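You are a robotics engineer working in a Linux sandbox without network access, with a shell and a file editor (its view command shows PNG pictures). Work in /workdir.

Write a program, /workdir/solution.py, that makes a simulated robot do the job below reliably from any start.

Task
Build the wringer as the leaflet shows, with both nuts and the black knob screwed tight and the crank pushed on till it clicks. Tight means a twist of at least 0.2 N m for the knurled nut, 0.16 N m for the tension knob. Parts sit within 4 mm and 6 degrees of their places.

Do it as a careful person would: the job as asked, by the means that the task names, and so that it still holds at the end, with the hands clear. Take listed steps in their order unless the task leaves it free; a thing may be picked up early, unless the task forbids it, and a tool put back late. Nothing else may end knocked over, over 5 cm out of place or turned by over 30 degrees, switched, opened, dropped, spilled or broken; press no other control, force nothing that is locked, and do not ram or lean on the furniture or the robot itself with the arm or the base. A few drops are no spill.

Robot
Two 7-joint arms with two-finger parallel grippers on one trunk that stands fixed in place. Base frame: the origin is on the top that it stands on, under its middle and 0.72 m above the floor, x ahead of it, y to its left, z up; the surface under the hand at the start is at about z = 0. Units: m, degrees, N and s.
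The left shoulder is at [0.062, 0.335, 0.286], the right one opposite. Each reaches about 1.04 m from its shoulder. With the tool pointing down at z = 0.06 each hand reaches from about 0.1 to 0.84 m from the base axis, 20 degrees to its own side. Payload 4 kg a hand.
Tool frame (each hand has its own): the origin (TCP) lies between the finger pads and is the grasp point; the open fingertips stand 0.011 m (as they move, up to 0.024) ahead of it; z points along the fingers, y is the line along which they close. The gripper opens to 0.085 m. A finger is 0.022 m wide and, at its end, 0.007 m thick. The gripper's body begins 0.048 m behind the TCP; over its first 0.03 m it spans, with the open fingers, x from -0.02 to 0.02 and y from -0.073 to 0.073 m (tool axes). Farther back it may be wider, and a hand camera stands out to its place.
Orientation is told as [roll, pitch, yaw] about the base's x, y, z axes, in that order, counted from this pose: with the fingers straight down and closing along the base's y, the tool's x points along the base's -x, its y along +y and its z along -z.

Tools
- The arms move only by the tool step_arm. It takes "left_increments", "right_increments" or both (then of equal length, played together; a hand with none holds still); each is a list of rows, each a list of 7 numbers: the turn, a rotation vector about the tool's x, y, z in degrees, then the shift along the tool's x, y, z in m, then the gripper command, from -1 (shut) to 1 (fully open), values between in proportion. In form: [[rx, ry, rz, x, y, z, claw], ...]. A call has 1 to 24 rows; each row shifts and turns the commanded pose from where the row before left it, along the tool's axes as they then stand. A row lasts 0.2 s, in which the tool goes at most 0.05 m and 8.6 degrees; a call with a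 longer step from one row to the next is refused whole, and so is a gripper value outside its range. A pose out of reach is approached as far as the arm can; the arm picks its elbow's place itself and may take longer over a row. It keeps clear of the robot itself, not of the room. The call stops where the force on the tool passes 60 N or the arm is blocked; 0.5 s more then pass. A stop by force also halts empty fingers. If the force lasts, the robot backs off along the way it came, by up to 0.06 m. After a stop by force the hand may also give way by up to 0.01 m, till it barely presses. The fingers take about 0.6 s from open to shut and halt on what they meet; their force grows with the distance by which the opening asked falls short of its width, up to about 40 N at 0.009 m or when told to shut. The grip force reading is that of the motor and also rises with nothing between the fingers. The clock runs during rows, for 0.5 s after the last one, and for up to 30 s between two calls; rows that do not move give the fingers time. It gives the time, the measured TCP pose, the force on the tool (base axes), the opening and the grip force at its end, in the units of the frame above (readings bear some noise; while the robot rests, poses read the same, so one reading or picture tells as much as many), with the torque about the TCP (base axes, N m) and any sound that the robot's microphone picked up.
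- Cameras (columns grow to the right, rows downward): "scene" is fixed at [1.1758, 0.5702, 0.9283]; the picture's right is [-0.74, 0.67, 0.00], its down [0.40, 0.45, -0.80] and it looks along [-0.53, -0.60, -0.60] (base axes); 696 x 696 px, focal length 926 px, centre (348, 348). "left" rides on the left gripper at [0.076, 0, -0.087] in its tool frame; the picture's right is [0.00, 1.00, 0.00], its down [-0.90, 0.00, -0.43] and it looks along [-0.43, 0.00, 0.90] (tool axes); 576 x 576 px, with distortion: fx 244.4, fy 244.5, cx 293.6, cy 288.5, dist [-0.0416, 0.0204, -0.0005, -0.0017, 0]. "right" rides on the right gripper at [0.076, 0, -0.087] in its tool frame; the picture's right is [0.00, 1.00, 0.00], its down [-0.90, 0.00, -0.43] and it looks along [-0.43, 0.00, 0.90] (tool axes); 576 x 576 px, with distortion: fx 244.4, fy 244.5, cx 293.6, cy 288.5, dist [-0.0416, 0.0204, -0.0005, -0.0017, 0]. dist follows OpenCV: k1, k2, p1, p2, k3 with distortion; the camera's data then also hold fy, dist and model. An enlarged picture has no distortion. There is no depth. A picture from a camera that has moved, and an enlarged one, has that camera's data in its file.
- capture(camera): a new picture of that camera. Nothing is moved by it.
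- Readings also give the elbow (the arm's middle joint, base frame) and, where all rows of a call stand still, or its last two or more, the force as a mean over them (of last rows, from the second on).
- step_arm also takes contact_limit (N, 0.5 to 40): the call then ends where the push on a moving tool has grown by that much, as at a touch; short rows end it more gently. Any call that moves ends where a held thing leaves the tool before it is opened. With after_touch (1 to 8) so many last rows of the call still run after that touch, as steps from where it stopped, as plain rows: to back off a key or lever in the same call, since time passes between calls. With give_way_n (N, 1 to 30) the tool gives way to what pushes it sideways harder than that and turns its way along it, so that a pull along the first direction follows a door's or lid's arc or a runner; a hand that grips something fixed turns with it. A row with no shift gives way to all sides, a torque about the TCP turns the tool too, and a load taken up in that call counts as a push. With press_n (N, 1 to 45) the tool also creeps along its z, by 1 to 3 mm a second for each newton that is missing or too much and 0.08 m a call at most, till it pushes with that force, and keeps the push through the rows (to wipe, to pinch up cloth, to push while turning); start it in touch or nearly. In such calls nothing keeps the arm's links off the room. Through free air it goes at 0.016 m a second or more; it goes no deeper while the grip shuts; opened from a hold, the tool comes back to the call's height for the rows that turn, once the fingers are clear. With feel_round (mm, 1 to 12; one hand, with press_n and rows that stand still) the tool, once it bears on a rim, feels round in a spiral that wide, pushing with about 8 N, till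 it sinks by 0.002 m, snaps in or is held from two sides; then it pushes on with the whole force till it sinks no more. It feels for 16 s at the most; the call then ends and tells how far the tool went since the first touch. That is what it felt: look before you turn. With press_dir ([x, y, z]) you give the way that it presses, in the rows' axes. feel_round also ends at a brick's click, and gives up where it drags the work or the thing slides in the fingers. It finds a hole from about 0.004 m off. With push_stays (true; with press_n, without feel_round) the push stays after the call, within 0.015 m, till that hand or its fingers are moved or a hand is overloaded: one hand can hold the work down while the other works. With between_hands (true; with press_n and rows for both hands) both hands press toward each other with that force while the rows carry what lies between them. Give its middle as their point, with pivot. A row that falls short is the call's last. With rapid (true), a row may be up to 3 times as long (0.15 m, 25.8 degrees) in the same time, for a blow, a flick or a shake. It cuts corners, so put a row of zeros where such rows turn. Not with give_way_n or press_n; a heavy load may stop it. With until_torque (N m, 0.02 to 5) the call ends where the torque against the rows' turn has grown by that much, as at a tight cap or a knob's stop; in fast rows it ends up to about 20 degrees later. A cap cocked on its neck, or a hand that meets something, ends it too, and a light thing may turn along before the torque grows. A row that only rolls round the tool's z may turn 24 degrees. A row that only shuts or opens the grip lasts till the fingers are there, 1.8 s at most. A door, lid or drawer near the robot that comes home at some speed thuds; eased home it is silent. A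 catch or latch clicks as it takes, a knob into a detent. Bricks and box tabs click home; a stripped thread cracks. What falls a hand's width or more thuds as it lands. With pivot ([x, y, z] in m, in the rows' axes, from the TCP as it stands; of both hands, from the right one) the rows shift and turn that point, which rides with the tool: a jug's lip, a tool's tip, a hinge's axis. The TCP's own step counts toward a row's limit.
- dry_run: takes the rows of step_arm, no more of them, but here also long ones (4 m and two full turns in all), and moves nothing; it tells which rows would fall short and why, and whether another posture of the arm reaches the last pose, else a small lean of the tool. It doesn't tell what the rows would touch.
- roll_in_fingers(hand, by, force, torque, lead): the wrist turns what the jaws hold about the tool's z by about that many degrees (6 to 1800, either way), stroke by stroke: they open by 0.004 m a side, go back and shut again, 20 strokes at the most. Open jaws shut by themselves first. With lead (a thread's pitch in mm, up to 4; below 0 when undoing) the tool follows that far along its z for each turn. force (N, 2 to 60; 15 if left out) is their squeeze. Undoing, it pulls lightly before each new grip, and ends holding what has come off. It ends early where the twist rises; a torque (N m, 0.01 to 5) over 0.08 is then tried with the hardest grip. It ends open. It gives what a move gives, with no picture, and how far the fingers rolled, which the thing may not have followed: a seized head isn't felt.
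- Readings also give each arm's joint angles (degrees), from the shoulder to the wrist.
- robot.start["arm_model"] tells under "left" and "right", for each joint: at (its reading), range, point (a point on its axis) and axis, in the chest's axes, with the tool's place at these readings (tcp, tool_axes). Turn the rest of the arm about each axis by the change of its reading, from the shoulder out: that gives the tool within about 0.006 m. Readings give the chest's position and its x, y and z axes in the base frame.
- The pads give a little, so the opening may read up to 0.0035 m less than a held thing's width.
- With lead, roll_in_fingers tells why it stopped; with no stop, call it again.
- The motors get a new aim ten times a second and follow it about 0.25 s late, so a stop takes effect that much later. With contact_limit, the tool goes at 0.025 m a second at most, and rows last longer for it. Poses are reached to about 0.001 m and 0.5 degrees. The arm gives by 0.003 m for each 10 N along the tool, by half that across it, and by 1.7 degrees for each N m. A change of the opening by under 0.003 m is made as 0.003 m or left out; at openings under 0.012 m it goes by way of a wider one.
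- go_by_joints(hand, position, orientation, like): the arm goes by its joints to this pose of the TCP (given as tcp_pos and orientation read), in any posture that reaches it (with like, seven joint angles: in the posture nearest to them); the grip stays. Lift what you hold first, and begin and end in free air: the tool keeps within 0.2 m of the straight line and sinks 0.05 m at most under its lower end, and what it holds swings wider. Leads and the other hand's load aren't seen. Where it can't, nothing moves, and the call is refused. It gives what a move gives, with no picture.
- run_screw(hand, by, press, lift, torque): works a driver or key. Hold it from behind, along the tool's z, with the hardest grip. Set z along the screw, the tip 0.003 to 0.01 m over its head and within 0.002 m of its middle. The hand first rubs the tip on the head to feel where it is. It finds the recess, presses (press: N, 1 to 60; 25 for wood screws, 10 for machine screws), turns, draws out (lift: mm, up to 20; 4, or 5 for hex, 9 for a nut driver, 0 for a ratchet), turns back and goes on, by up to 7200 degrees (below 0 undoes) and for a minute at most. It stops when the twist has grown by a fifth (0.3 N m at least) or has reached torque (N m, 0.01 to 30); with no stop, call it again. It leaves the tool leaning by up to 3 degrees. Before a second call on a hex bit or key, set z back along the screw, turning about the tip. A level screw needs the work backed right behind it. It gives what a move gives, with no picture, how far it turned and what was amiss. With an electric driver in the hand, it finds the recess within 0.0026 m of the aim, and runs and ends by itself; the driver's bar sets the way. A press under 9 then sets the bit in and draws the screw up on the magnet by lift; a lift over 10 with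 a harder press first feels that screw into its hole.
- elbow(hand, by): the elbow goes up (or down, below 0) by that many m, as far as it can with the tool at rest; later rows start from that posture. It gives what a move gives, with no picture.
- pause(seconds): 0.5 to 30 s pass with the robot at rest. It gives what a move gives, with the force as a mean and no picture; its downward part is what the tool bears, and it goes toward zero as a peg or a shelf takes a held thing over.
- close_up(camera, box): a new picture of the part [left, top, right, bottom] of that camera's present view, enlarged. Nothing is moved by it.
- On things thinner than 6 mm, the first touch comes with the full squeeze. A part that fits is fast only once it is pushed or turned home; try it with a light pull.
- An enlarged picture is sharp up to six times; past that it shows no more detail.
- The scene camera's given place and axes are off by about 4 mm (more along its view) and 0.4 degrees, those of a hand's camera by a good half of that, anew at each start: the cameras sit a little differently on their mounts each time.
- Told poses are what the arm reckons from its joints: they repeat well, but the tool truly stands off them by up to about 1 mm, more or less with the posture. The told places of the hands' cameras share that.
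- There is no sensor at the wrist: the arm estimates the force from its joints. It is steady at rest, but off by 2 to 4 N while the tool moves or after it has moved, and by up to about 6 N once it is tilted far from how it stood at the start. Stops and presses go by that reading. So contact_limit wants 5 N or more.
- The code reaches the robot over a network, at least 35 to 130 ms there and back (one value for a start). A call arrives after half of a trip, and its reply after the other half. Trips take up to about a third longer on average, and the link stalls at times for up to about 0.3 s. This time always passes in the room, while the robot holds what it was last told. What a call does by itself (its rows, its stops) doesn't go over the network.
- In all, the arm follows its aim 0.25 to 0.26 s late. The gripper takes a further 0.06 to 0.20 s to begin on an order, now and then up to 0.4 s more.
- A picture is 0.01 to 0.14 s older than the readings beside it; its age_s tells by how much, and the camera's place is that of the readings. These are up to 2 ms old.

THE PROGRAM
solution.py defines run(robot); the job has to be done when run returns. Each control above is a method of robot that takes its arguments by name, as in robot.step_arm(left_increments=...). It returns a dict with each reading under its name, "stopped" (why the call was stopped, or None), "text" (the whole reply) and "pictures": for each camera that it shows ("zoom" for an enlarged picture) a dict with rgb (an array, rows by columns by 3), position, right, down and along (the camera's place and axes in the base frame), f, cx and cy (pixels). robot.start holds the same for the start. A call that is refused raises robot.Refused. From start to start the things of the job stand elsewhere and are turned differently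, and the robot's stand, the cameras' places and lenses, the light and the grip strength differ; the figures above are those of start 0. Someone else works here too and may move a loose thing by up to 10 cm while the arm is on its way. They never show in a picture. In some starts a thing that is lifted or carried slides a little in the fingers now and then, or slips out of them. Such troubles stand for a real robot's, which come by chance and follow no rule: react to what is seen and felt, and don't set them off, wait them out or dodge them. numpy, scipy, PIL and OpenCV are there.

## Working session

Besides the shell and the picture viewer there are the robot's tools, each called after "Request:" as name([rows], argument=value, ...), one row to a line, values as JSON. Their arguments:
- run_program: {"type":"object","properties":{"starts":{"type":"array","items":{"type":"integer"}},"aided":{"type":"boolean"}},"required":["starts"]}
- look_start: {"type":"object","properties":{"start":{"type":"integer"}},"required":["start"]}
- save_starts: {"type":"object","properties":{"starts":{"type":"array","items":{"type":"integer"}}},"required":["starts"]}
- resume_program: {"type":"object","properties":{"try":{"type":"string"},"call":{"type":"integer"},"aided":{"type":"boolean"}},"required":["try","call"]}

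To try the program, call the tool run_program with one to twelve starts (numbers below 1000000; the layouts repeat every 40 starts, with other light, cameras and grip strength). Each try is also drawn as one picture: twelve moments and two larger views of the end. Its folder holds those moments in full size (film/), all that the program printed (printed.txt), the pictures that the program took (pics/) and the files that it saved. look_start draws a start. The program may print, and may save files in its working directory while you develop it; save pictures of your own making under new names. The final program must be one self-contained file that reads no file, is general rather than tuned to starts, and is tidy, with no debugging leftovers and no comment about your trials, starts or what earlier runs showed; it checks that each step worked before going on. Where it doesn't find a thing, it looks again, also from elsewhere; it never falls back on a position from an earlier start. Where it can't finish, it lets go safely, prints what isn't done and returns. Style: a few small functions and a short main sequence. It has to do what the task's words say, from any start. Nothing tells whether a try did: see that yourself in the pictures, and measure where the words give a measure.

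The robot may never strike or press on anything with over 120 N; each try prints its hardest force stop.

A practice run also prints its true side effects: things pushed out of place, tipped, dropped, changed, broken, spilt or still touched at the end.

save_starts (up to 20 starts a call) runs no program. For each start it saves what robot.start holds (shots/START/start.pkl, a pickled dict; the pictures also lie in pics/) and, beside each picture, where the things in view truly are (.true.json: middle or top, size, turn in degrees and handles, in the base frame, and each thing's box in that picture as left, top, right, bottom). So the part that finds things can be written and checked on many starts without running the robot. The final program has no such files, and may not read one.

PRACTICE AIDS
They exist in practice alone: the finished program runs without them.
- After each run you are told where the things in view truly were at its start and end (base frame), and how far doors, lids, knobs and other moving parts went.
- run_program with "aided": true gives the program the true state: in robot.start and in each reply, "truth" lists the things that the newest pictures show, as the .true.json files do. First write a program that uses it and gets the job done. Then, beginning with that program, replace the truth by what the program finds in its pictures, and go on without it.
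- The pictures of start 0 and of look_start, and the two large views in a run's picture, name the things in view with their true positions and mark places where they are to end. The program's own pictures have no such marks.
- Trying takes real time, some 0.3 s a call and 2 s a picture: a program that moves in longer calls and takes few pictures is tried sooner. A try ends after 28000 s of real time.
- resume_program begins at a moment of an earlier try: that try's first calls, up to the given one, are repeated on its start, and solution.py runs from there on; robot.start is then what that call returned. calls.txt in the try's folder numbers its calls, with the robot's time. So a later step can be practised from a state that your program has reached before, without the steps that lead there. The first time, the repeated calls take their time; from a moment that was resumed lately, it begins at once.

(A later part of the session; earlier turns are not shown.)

View /workdir/pics/m1.jpg

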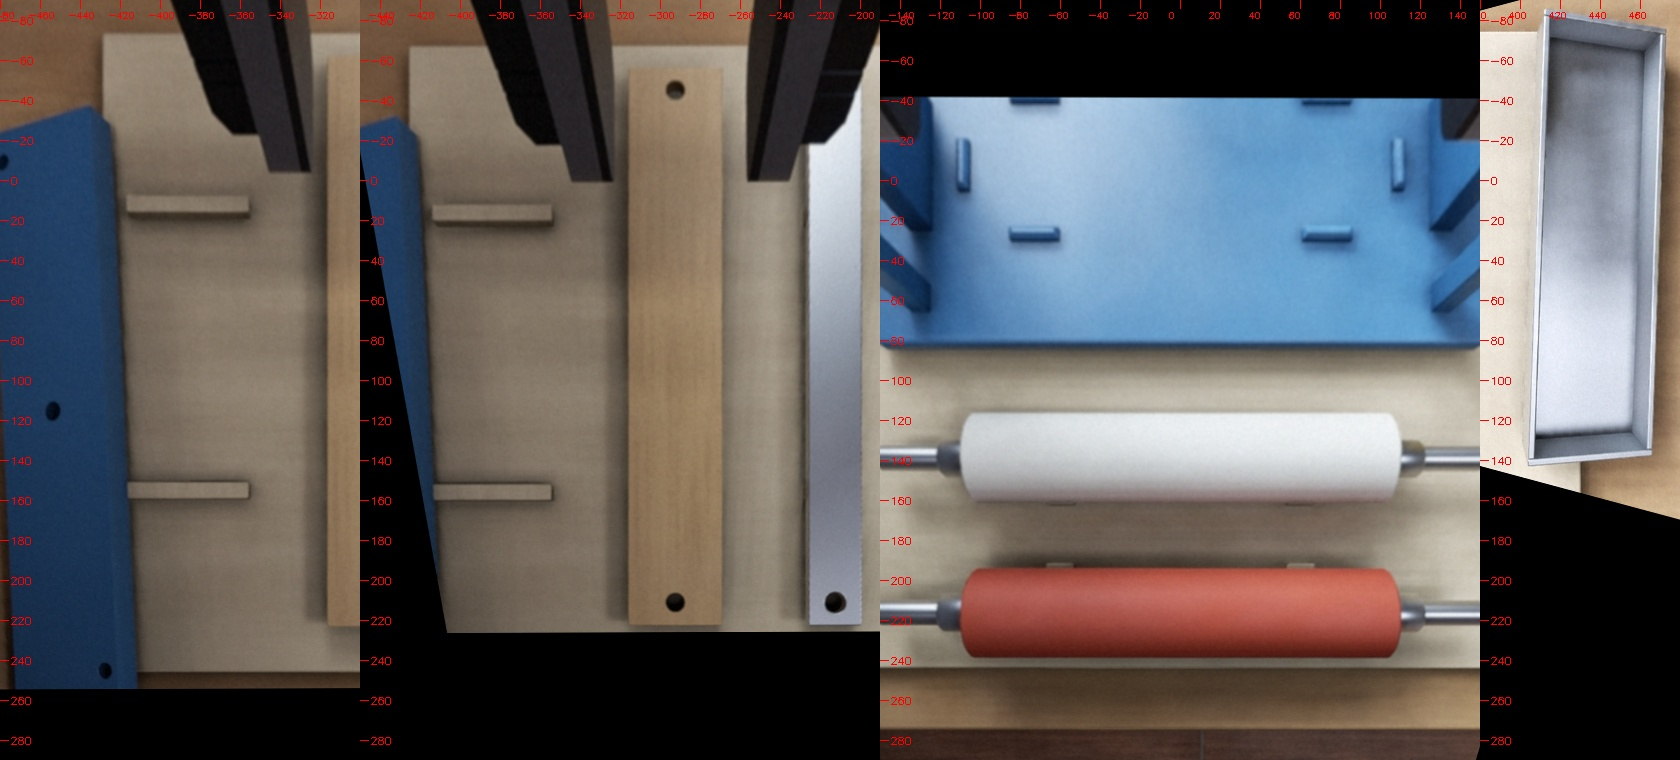

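```bash
cd /workdir && ls -la . src dev runs && cat src/00_head.py src/10_geometry.py
```

```text
.:
total 48
drwxr-xr-x  8 agent agent 4096 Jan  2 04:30 .
drwxr-xr-x 22 root  root  4096 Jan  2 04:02 ..
drwxr-xr-x  2 agent agent 4096 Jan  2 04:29 dev
drwxr-xr-x  2 agent agent 4096 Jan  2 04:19 pics
drwxr-xr-x  7 agent agent 4096 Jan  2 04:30 runs
drwxr-xr-x 42 agent agent 4096 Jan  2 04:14 shots
-rw-r--r--  1 agent agent 5260 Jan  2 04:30 solution.py
drwxr-xr-x  2 agent agent 4096 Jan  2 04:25 src
drwxr-xr-x  3 agent agent 4096 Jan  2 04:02 start0
-rw-r--r--  1 agent agent  594 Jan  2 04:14 tab.py

dev:
total 64
drwxr-xr-x 2 agent agent 4096 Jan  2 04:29 .
drwxr-xr-x 8 agent agent 4096 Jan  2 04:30 ..
-rw-r--r-- 1 agent agent 3883 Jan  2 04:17 base.py
-rw-r--r-- 1 agent agent 1657 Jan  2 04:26 cal1.py
-rw-r--r-- 1 agent agent 6386 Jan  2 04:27 cal2.pkl
-rw-r--r-- 1 agent agent 4924 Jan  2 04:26 cal2.py
-rw-r--r-- 1 agent agent 5893 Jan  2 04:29 cal3.pkl
-rw-r--r-- 1 agent agent 1430 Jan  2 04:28 cal3.py
-rw-r--r-- 1 agent agent 5779 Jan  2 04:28 calib.py
-rw-r--r-- 1 agent agent  948 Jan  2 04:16 kin.py
-rw-r--r-- 1 agent agent  681 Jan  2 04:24 meas.py
-rw-r--r-- 1 agent agent  542 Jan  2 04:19 mont.py

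runs:
total 28
drwxr-xr-x 7 agent agent 4096 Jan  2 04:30 .
drwxr-xr-x 8 agent agent 4096 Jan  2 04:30 ..
drwxr-xr-x 3 agent agent 4096 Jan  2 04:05 002_start1
drwxr-xr-x 4 agent agent 4096 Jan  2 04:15 004_start0
drwxr-xr-x 4 agent agent 4096 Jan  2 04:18 005_start0
drwxr-xr-x 4 agent agent 4096 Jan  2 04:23 006_start0
drwxr-xr-x 4 agent agent 4096 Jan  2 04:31 007_start23

src:
total 20
drwxr-xr-x 2 agent agent 4096 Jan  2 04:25 .
drwxr-xr-x 8 agent agent 4096 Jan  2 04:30 ..
-rw-r--r-- 1 agent agent  163 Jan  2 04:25 00_head.py
-rw-r--r-- 1 agent agent 6303 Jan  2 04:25 10_geometry.py
import itertools
from functools import lru_cache

import cv2
import numpy as np
from scipy.spatial import ConvexHull
from scipy.spatial.transform import Rotation

# ---------------------------------------------------------------- geometry (mm and degrees throughout)

X, Y, Z = np.eye(3)


def unit(v):
    v = np.asarray(v, float)
    return v / np.maximum(np.linalg.norm(v, axis=-1, keepdims=True), 1e-9)


def pose(position=(0, 0, 0), axes=np.eye(3)):
    result = np.eye(4)
    result[:3, :3], result[:3, 3] = axes, position
    return result


def shift(x=0.0, y=0.0, z=0.0):
    return pose((x, y, z))


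def turn(axis, degrees):
    return pose(axes=Rotation.from_rotvec(unit(axis) * np.radians(degrees)).as_matrix())


def inverse(t):
    return pose(-t[:3, :3].T @ t[:3, 3], t[:3, :3].T)


def apply(t, points):
    return np.asarray(points, float) @ t[:3, :3].T + t[:3, 3]


def twist(step):
    """The pose for a shift (first three numbers) and a rotation vector (last three)."""
    return pose(step[:3], Rotation.from_rotvec(step[3:], degrees=True).as_matrix())


def untwist(t):
    return np.r_[t[:3, 3], Rotation.from_matrix(t[:3, :3]).as_rotvec(degrees=True)]


def angle(a, b):
    return np.degrees(np.arccos(np.clip(unit(a) @ unit(b), -1, 1)))


def swing(a, b):
    """The shortest turn that takes direction a to direction b."""
    axis = np.cross(a, b)
    if np.linalg.norm(axis) < 1e-6:
        axis = np.cross(a, (0.3, 0.5, 0.8))
    return turn(axis, angle(a, b))


def box(x, y, z, chamfer=0.0):
    """Corners of a box from its three spans; the chamfer runs round its top."""
    x, y, z = sorted(x), sorted(y), sorted(z)
    corners = [(a, b, c) for a in x for b in y for c in (z[0], z[1] - chamfer)]
    if chamfer:
        corners += [(a, b, z[1]) for a in (x[0] + chamfer, x[1] - chamfer) for b in (y[0] + chamfer, y[1] - chamfer)]
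    return np.array(corners, float)


def rod(profile, at=np.eye(4), sides=24):
    """Corners of a turned piece from (height, radius) pairs along the z of `at`."""
    a = np.arange(sides) * 2 * np.pi / sides
    return apply(at, np.vstack([np.c_[r * np.cos(a), r * np.sin(a), np.full(sides, z)] for z, r in profile]))


def hull_edges(corners):
    """The face planes of a convex piece, and its edges as (start, end, normal, normal)."""
    hull = ConvexHull(corners)
    planes = hull.equations
    same = np.abs(planes[:, None] - planes[None]).max(2) < 1e-4
    face = same.argmax(1)
    edges = [(*corners[np.delete(hull.simplices[i], k)], planes[i, :3], planes[j, :3])
             for i in range(len(planes)) for k, j in enumerate(hull.neighbors[i]) if face[i] < face[j]]
    return planes[np.unique(face)], edges


class Shape:
    """A body made of convex pieces, with sample points along its edges and round the mouths of its holes."""

    def __init__(self, pieces, holes=(), bevel=0.0, spacing=2.0):
        self.pieces, self.bevel = pieces, bevel
        hulls = [hull_edges(p) for p in pieces]
        self.planes = np.vstack([planes for planes, _ in hulls])
        self.first = np.cumsum([0] + [len(planes) for planes, _ in hulls[:-1]])
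        self.corners = np.vstack(pieces)
        self.middle = (self.corners.min(0) + self.corners.max(0)) / 2
        self.radius = np.linalg.norm(self.corners - self.middle, axis=1).max()
        samples = []
        for a, b, n1, n2 in (edge for _, edges in hulls for edge in edges):
            count = max(1, round(np.linalg.norm(b - a) / spacing))
            samples += [(a + (b - a) * (i + 0.5) / count, unit(b - a), n1, n2) for i in range(count)]
        samples = np.array(samples)
        beside = [self.distance(samples[:, 0] + 0.3 * samples[:, i] - 0.1 * samples[:, 5 - i]) < 0 for i in (2, 3)]
        covered = self.distance(samples[:, 0] + 0.3 * unit(samples[:, 2] + samples[:, 3])) < 0
        samples = samples[~(beside[0] | beside[1]) & ~covered]
        self.skin = samples[:, 0]
        crease = (samples[:, 2] * samples[:, 3]).sum(1) < 0.85
        for at, radius in holes:
            ring = apply(at, [(radius * np.cos(a), radius * np.sin(a), 0) for a in np.arange(24) * np.pi / 12])
            samples = np.vstack([samples, [(p, unit(np.cross(at[:3, 2], p - at[:3, 3])), at[:3, 2], at[:3, 2]) for p in ring]])
        self.samples = samples
        self.crease = np.r_[crease, np.ones(len(samples) - len(crease), bool)]

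    def distance(self, points):
        """Roughly how far each point lies outside the body; below zero inside."""
        heights = points @ self.planes[:, :3].T + self.planes[:, 3]
        return np.maximum.reduceat(heights, self.first, axis=1).min(1)

    def hides(self, points, eye, margin=-0.3):
        """Which points have the body, grown by the margin, between them and the eye."""
        rays = eye - points
        along = np.clip(((self.middle - points) * rays).sum(1) / (rays * rays).sum(1), 0, 1)
        near = np.linalg.norm(points + along[:, None] * rays - self.middle, axis=1) < self.radius + 3
        hidden = np.zeros(len(points), bool)
        if near.any():
            height = points[near] @ self.planes[:, :3].T + self.planes[:, 3] - margin
            climb = rays[near] @ self.planes[:, :3].T
            crossing = -height / np.where(np.abs(climb) < 1e-9, 1e-9, climb)
            enter = np.maximum.reduceat(np.where(climb < 0, crossing, 0), self.first, axis=1)
            leave = np.minimum.reduceat(np.where(climb >= 0, crossing, 1), self.first, axis=1)
            hidden[near] = (np.maximum(enter, 0) < leave).any(1)
        return hidden

    def edges_from(self, eye):
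        """Points, directions and outline flags of the edges that the body shows to the eye."""
        point, tangent, n1, n2 = self.samples.transpose(1, 0, 2)
        view = unit(eye - point)
        facing1, facing2 = (view * n1).sum(1), (view * n2).sum(1)
        outline = facing1 * facing2 < 0
        shown = outline | (self.crease & (facing1 > 0.1) & (facing2 > 0.1))
        shown[shown] = ~self.hides(point[shown], eye)
        point, tangent, n1, n2, view, outline = (a[shown] for a in (point, tangent, n1, n2, view, outline))
        sideways = unit(np.cross(tangent, view))
        flip = np.where((sideways * (n1 + n2)).sum(1) < 0, -1, 1)[:, None]
        outward = np.where(outline[:, None], sideways * flip, unit(n1 + n2))
        core = point - self.bevel * (n1 + n2) / (1 + (n1 * n2).sum(1, keepdims=True))
        return core + self.bevel * outward, tangent * flip, outline
```

```bash
cd /workdir && cat dev/base.py dev/calib.py && cat solution.py | head -50
```

```text
import numpy as np, cv2, pickle
from scipy.spatial.transform import Rotation as Rot
np.set_printoptions(precision=4,suppress=True,linewidth=150)
R0=np.diag([-1.,1.,-1.])
def rpy2R(o): return Rot.from_euler('xyz',o,degrees=True).as_matrix()@R0
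def R2rpy(R): return Rot.from_matrix(R@R0).as_euler('xyz',degrees=True)
def rot(ax,deg): 
    ax=np.array(ax,float);return Rot.from_rotvec(ax/np.linalg.norm(ax)*np.radians(deg)).as_matrix()
def down(yaw,tilt=0): return rot([0,0,1],yaw)@R0@rot([0,1,0],tilt)
CAM=np.array([0.076,0,-0.087])
class Chain:
    def __init__(s,m,chest):
        s.q0=np.radians(m['at']);s.P=np.array(m['point'])+chest;A=np.array(m['axis']);s.A=A/np.linalg.norm(A,axis=1)[:,None]
        s.t=np.array(m['tcp'])+chest;s.T=np.array(m['tool_axes']).T;s.lim=np.radians(m['range'])
        s.K=[np.array([[0,-a[2],a[1]],[a[2],0,-a[0]],[-a[1],a[0],0]]) for a in s.A]
    def fk(s,q):
        R=np.eye(3);t=np.zeros(3);P=np.zeros((7,3));A=np.zeros((7,3))
        for i in range(7):
            P[i]=R@s.P[i]+t;A[i]=R@s.A[i];d=q[i]-s.q0[i]
            R=R@(np.eye(3)+np.sin(d)*s.K[i]+(1-np.cos(d))*s.K[i]@s.K[i]);t=P[i]-R@s.P[i]
        return R@s.t+t,R@s.T,P,A
    def ik(s,p,R,q,lock=True):
        q=np.array(q,float)
        for it in range(60):
            t,T,P,A=s.fk(q);e=np.r_[p-t,0.3*Rot.from_matrix(R@T.T).as_rotvec()]
            if np.abs(e).max()<1e-4:break
            J=np.vstack([np.cross(A,t-P).T,0.3*A.T])
            if lock:J[:,2]=0
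            dq=J.T@np.linalg.solve(J@J.T+1e-4*np.eye(6),e);q+=dq*min(1,0.4/np.abs(dq).max())
            q[3]=max(q[3],0.05)
        q=(q+np.pi)%(2*np.pi)-np.pi
        return q,np.abs(e).max()<2e-4 and (q>s.lim[:,0]).all() and (q<s.lim[:,1]).all()
class Arm:
    def __init__(s,robot,h):
        s.r=robot;s.h=h;s.last=robot.start;s.g=1.0
        if 'arm_model' in robot.start:s.ch=Chain(robot.start['arm_model'][h],np.array([0,0,0.2858]))
    def pose(s):
        return np.array(s.last[s.h+'_tcp_pos']),rpy2R(s.last[s.h+'_orientation'])
    def rows(s,p,R,g,step=0.045,ang=8,p0=None,Rs=None):
        if p0 is None: p0,Rs=s.pose()
        rv=Rot.from_matrix(Rs.T@R).as_rotvec()
        n=int(max(1,np.ceil(np.linalg.norm(p-p0)/step),np.ceil(np.degrees(np.linalg.norm(rv))/ang)))
        out=[];Rc=Rs
        for i in range(n):
            out.append([*np.degrees(rv/n),*(Rc.T@(p-p0)/n),g]);Rc=Rc@Rot.from_rotvec(rv/n).as_matrix()
        return [[float(x) for x in r] for r in out]
    def go(s,p,R,g=None,step=0.045,ang=8,**k):
        if g is not None:s.g=g
        rows=s.rows(np.array(p,float),R,s.g,step,ang)
        for i in range(0,len(rows),24):
            s.last=s.r.step_arm(**{s.h+'_increments':rows[i:i+24]},**k)
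            if s.last['stopped']: print('stopped',s.last['stopped']);break
        if 'out of reach' in s.last['text']:print([l for l in s.last['text'].split('\n') if 'out of' in l])
        return s.last
    def posture(s,p,R):
        w=np.array(p)-0.31*R[:,2]-s.ch.P[0];a=np.arctan2(w[1],w[0])*s.ch.A[0][2]
        return s.ch.ik(np.array(p),R,[a,0.4,0,1.5,0,1.2,0])
    def jump(s,p,R):
        q,ok=s.posture(p,R)
        try:s.last=s.r.go_by_joints(hand=s.h,position=[float(x) for x in p],orientation=[float(x) for x in R2rpy(R)],like=[float(x) for x in np.degrees(q)])
        except s.r.Refused as e: print('refused',e,np.degrees(q),ok);return False
        print('jump',np.array(p),s.last[s.h+'_tcp_pos'],np.degrees(q).round(1),ok,s.last[s.h+'_joint angles'],s.last['time']);return True
    def zoom(s,target,half):
        p,R=s.pose();c=R.T@(np.array(target)-p)-CAM
        v=np.array([c[1],-0.9023*c[0]-0.431*c[2],-0.431*c[0]+0.9023*c[2]])
        u=293.6+244.4*v[0]/v[2];w=288.5+244.4*v[1]/v[2];h=max(48,244.4*half/v[2])
        u=np.clip(u,h,575-h);w=np.clip(w,h,575-h)
        r=s.r.close_up(camera=s.h,box=[int(u-h),int(w-h),int(u+h),int(w+h)]);return r['pictures']['zoom']
# joint fit of part dimensions, poses and camera offsets on tour pictures
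import sys,glob,json
exec(open('/workdir/src/00_head.py').read());exec(open('/workdir/src/10_geometry.py').read())
from scipy.spatial import cKDTree
np.set_printoptions(precision=2,suppress=True,linewidth=170)
FSIG=1
class Pic:
    def __init__(s,run,n,hand):
        f=glob.glob(f'/workdir/runs/{run:03d}_*/pics/{n:03d}_zoom.png')[0];d=json.load(open(f[:-3]+'json'))
        s.bgr=cv2.imread(f);s.name=f'{run}_{n}';s.hand=hand;s.f=d['f'];s.c=np.array([d['cx'],d['cy']])-0.5
        A=np.c_[d['right'],d['down'],d['along']];s.T0=pose(np.array(d['position'])*1000,Rotation.from_matrix(A).as_matrix());s.T=s.T0
        lab=cv2.cvtColor(s.bgr.astype(np.float32)/255,cv2.COLOR_BGR2Lab);lab[...,1:]*=1.5
        s.img=cv2.GaussianBlur(lab,(0,0),0.8)
    def proj(s,p):
        c=apply(inverse(s.T),p);return c[:,:2]/c[:,2:]*s.f+s.c
def edges(sh,T,pic,occ=()):
    eye=pic.T[:3,3];p,t,o=sh.edges_from(apply(inverse(T),eye));P=apply(T,p);keep=np.ones(len(P),bool)
    for s2,T2 in occ:
        I=inverse(T2);keep&=~s2.hides(apply(I,P),apply(I,eye),0.5)
    uv=pic.proj(P);d=unit(pic.proj(P+t@T[:3,:3].T*0.1)-uv);n=np.c_[-d[:,1],d[:,0]]
    keep&=(uv>4).all(1)&(uv<pic.img.shape[0]-5).all(1)&(apply(inverse(pic.T),P)[:,2]>10)
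    return P[keep],uv[keep],n[keep],o[keep]
def search(pic,uv,n,reach):
    k=np.arange(-int(reach)-2,int(reach)+3);t=np.c_[n[:,1],-n[:,0]];prof=0
    for a in(-2,0,2):
        g=(uv[:,None]+a*t[:,None]+k[None,:,None]*n[:,None]).astype(np.float32)
        prof=prof+cv2.remap(pic.img,g[...,0],g[...,1],cv2.INTER_LINEAR,borderMode=cv2.BORDER_REPLICATE)/3
    g=np.linalg.norm(prof[:,2:]-prof[:,:-2],axis=2)/2;a,b,c=g[:,:-2],g[:,1:-1],g[:,2:]
    peak=(b>a)&(b>=c)&(b>0.8);off=k[2:-2]+0.5*(a-c)/np.minimum(a-2*b+c,-1e-6)
    sc=np.where(peak,np.minimum(b,8)*np.exp(-0.5*(off/(reach*0.6))**2),0);j=sc.argmax(1);i=np.arange(len(j))
    return np.where(sc[i,j]>0,off[i,j],0),np.where(sc[i,j]>0,np.minimum(b[i,j],5)/5,0)
def draw(pic,items,out=None,scale=1):
    im=cv2.resize(pic.bgr,None,fx=scale,fy=scale,interpolation=cv2.INTER_CUBIC)
    for sh,T in items:
        P,uv,n,o=edges(sh,T,pic,[x for x in items if x[0] is not sh or x[1] is not T])
        for (u,v),oo in zip(uv,o):cv2.circle(im,(int((u+.5)*scale),int((v+.5)*scale)),1,(0,255,0) if oo else (255,0,255),-1)
    cv2.putText(im,pic.name,(4,16),0,0.5,(0,0,255),1)
    return im
def sheet(ims,out,cols=3):
    while len(ims)%cols:ims.append(ims[0]*0)
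    cv2.imwrite(out,np.vstack([np.hstack(ims[i:i+cols]) for i in range(0,len(ims),cols)]),[1,88])
def calibrate(objs,pics,cams,reaches,camsig=(2,0.25),quiet=False):
    """objs: dict name -> dict(build,par,free,T,sig(6),pics)"""
    for p in pics.values():
        if not hasattr(p,'e'):p.e=np.zeros(6)
    def place(p):
        if not hasattr(p,'f0'):p.f0=p.f
        p.T=p.T0@twist(cams[p.hand][:6]+p.e);p.f=p.f0*(1+cams[p.hand][6]/100)
    for it,(reach,dims) in enumerate(reaches):
        idx={};n=0
        def slot(k,m):
            nonlocal n;idx[k]=np.arange(n,n+m);n+=m
        for h in cams:slot(h,7)
        for k in pics:slot(k,6)
        for k,o in objs.items():slot(k,6);slot((k,'d'),len(o['free']));o.setdefault('T0',o['T']);o.setdefault('par0',dict(o['par']));o['sh']=o['build'](**o['par'])
        H=np.zeros((n,n));g=np.zeros(n)
        def prior(i,val,sig):H[i,i]+=1/np.array(sig,float)**2;g[i]-=np.array(val)/np.array(sig,float)**2
        for h in cams:prior(idx[h],cams[h],[camsig[0]]*3+[camsig[1]]*3+[FSIG])
        for k,p in pics.items():prior(idx[k],p.e,[0.35]*3+[0.04]*3);place(p)
        for k,o in objs.items():
            prior(idx[k],untwist(inverse(o['T0'])@o['T']),o['sig']);prior(idx[k,'d'],[o['par'][f]-o['par0'][f] for f in o['free']],[2 if dims else 1e-3]*len(o['free']))
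            alt=[o['build'](**{**o['par'],f:o['par'][f]+0.05}) for f in o['free']] if dims else []
            res=[]
            for pk in o['pics']:
                p=pics[pk];P,uv,nr,ol=edges(o['sh'],o['T'],p,[(q['sh'],q['T']) for q in objs.values() if q is not o])
                if len(P)<5:continue
                pxmm=p.f/np.median(apply(inverse(p.T),P)[:,2]);r=max(2.5,reach*pxmm);off,w=search(p,uv,nr,r)
                w=w/(1+(off/(0.35*r))**2)/(1.5*pxmm*0.5)**2*min(1,300/len(P));J=np.zeros((len(P),n));res.append(np.median(np.abs(off[w>0]))/pxmm if (w>0).any() else 9)
                for a in range(6):
                    d=twist(np.eye(6)[a]*0.01);J[:,idx[k][a]]=((p.proj(apply(o['T']@d@inverse(o['T']),P))-uv)*nr).sum(1)/0.01
                    J[:,idx[pk][a]]=J[:,idx[p.hand][a]]=((p.proj(apply(p.T@inverse(d)@inverse(p.T),P))-uv)*nr).sum(1)/0.01
                J[:,idx[p.hand][6]]=((uv-p.c)*nr).sum(1)/100
                for a,s2 in enumerate(alt):
                    p2,t2,_=s2.edges_from(apply(inverse(o['T']),p.T[:3,3]));P2=apply(o['T'],p2);dd,j=cKDTree(P2).query(P);t2=t2[j]@o['T'][:3,:3].T
                    dv=P2[j]-P;dv-=t2*(dv*t2).sum(1,keepdims=True);dv[np.linalg.norm(dv,axis=1)>0.12]=0
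                    J[:,idx[k,'d'][a]]=((p.proj(P+dv)-uv)*nr).sum(1)/0.05
                H+=J.T@(J*w[:,None]);g+=J.T@(w*off)
            o['res']=np.array(res)
        x=np.linalg.solve(H,g);sd=np.sqrt(np.diag(np.linalg.inv(H)))
        for h in cams:cams[h]=cams[h]+x[idx[h]]
        for k,p in pics.items():p.e=p.e+x[idx[k]];place(p)
        for k,o in objs.items():
            o['T']=o['T']@twist(x[idx[k]])
            for f,i in zip(o['free'],idx[k,'d']):o['par'][f]+=x[i]
            o['sh']=o['build'](**o['par'])
    for h in cams:print(h,cams[h],sd[idx[h]])
    for k,o in objs.items():
        print(k,untwist(o['T']),'res',o['res']);print('   ',', '.join(f"{f}={o['par'][f]:.2f}({sd[i]:.2f})" for f,i in zip(o['free'],idx[k,'d'])))
import numpy as np, cv2, pickle
from scipy.spatial.transform import Rotation as Rot
np.set_printoptions(precision=4,suppress=True,linewidth=150)
R0=np.diag([-1.,1.,-1.])
def rpy2R(o): return Rot.from_euler('xyz',o,degrees=True).as_matrix()@R0
def R2rpy(R): return Rot.from_matrix(R@R0).as_euler('xyz',degrees=True)
def rot(ax,deg): 
    ax=np.array(ax,float);return Rot.from_rotvec(ax/np.linalg.norm(ax)*np.radians(deg)).as_matrix()
def down(yaw,tilt=0): return rot([0,0,1],yaw)@R0@rot([0,1,0],tilt)
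CAM=np.array([0.076,0,-0.087])
class Chain:
    def __init__(s,m,chest):
        s.q0=np.radians(m['at']);s.P=np.array(m['point'])+chest;A=np.array(m['axis']);s.A=A/np.linalg.norm(A,axis=1)[:,None]
        s.t=np.array(m['tcp'])+chest;s.T=np.array(m['tool_axes']).T;s.lim=np.radians(m['range'])
        s.K=[np.array([[0,-a[2],a[1]],[a[2],0,-a[0]],[-a[1],a[0],0]]) for a in s.A]
    def fk(s,q):
        R=np.eye(3);t=np.zeros(3);P=np.zeros((7,3));A=np.zeros((7,3))
        for i in range(7):
            P[i]=R@s.P[i]+t;A[i]=R@s.A[i];d=q[i]-s.q0[i]
            R=R@(np.eye(3)+np.sin(d)*s.K[i]+(1-np.cos(d))*s.K[i]@s.K[i]);t=P[i]-R@s.P[i]
        return R@s.t+t,R@s.T,P,A
    def ik(s,p,R,q,lock=True):
        q=np.array(q,float)
        for it in range(60):
            t,T,P,A=s.fk(q);e=np.r_[p-t,0.3*Rot.from_matrix(R@T.T).as_rotvec()]
            if np.abs(e).max()<1e-4:break
            J=np.vstack([np.cross(A,t-P).T,0.3*A.T])
            if lock:J[:,2]=0
            dq=J.T@np.linalg.solve(J@J.T+1e-4*np.eye(6),e);q+=dq*min(1,0.4/np.abs(dq).max())
            q[3]=max(q[3],0.05)
        q=(q+np.pi)%(2*np.pi)-np.pi
        return q,np.abs(e).max()<2e-4 and (q>s.lim[:,0]).all() and (q<s.lim[:,1]).all()
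class Arm:
    def __init__(s,robot,h):
        s.r=robot;s.h=h;s.last=robot.start;s.g=1.0
        if 'arm_model' in robot.start:s.ch=Chain(robot.start['arm_model'][h],np.array([0,0,0.2858]))
    def pose(s):
        return np.array(s.last[s.h+'_tcp_pos']),rpy2R(s.last[s.h+'_orientation'])
    def rows(s,p,R,g,step=0.045,ang=8,p0=None,Rs=None):
        if p0 is None: p0,Rs=s.pose()
        rv=Rot.from_matrix(Rs.T@R).as_rotvec()
        n=int(max(1,np.ceil(np.linalg.norm(p-p0)/step),np.ceil(np.degrees(np.linalg.norm(rv))/ang)))
        out=[];Rc=Rs
        for i in range(n):
            out.append([*np.degrees(rv/n),*(Rc.T@(p-p0)/n),g]);Rc=Rc@Rot.from_rotvec(rv/n).as_matrix()
        return [[float(x) for x in r] for r in out]
    def go(s,p,R,g=None,step=0.045,ang=8,**k):
        if g is not None:s.g=g
        rows=s.rows(np.array(p,float),R,s.g,step,ang)
        for i in range(0,len(rows),24):
```

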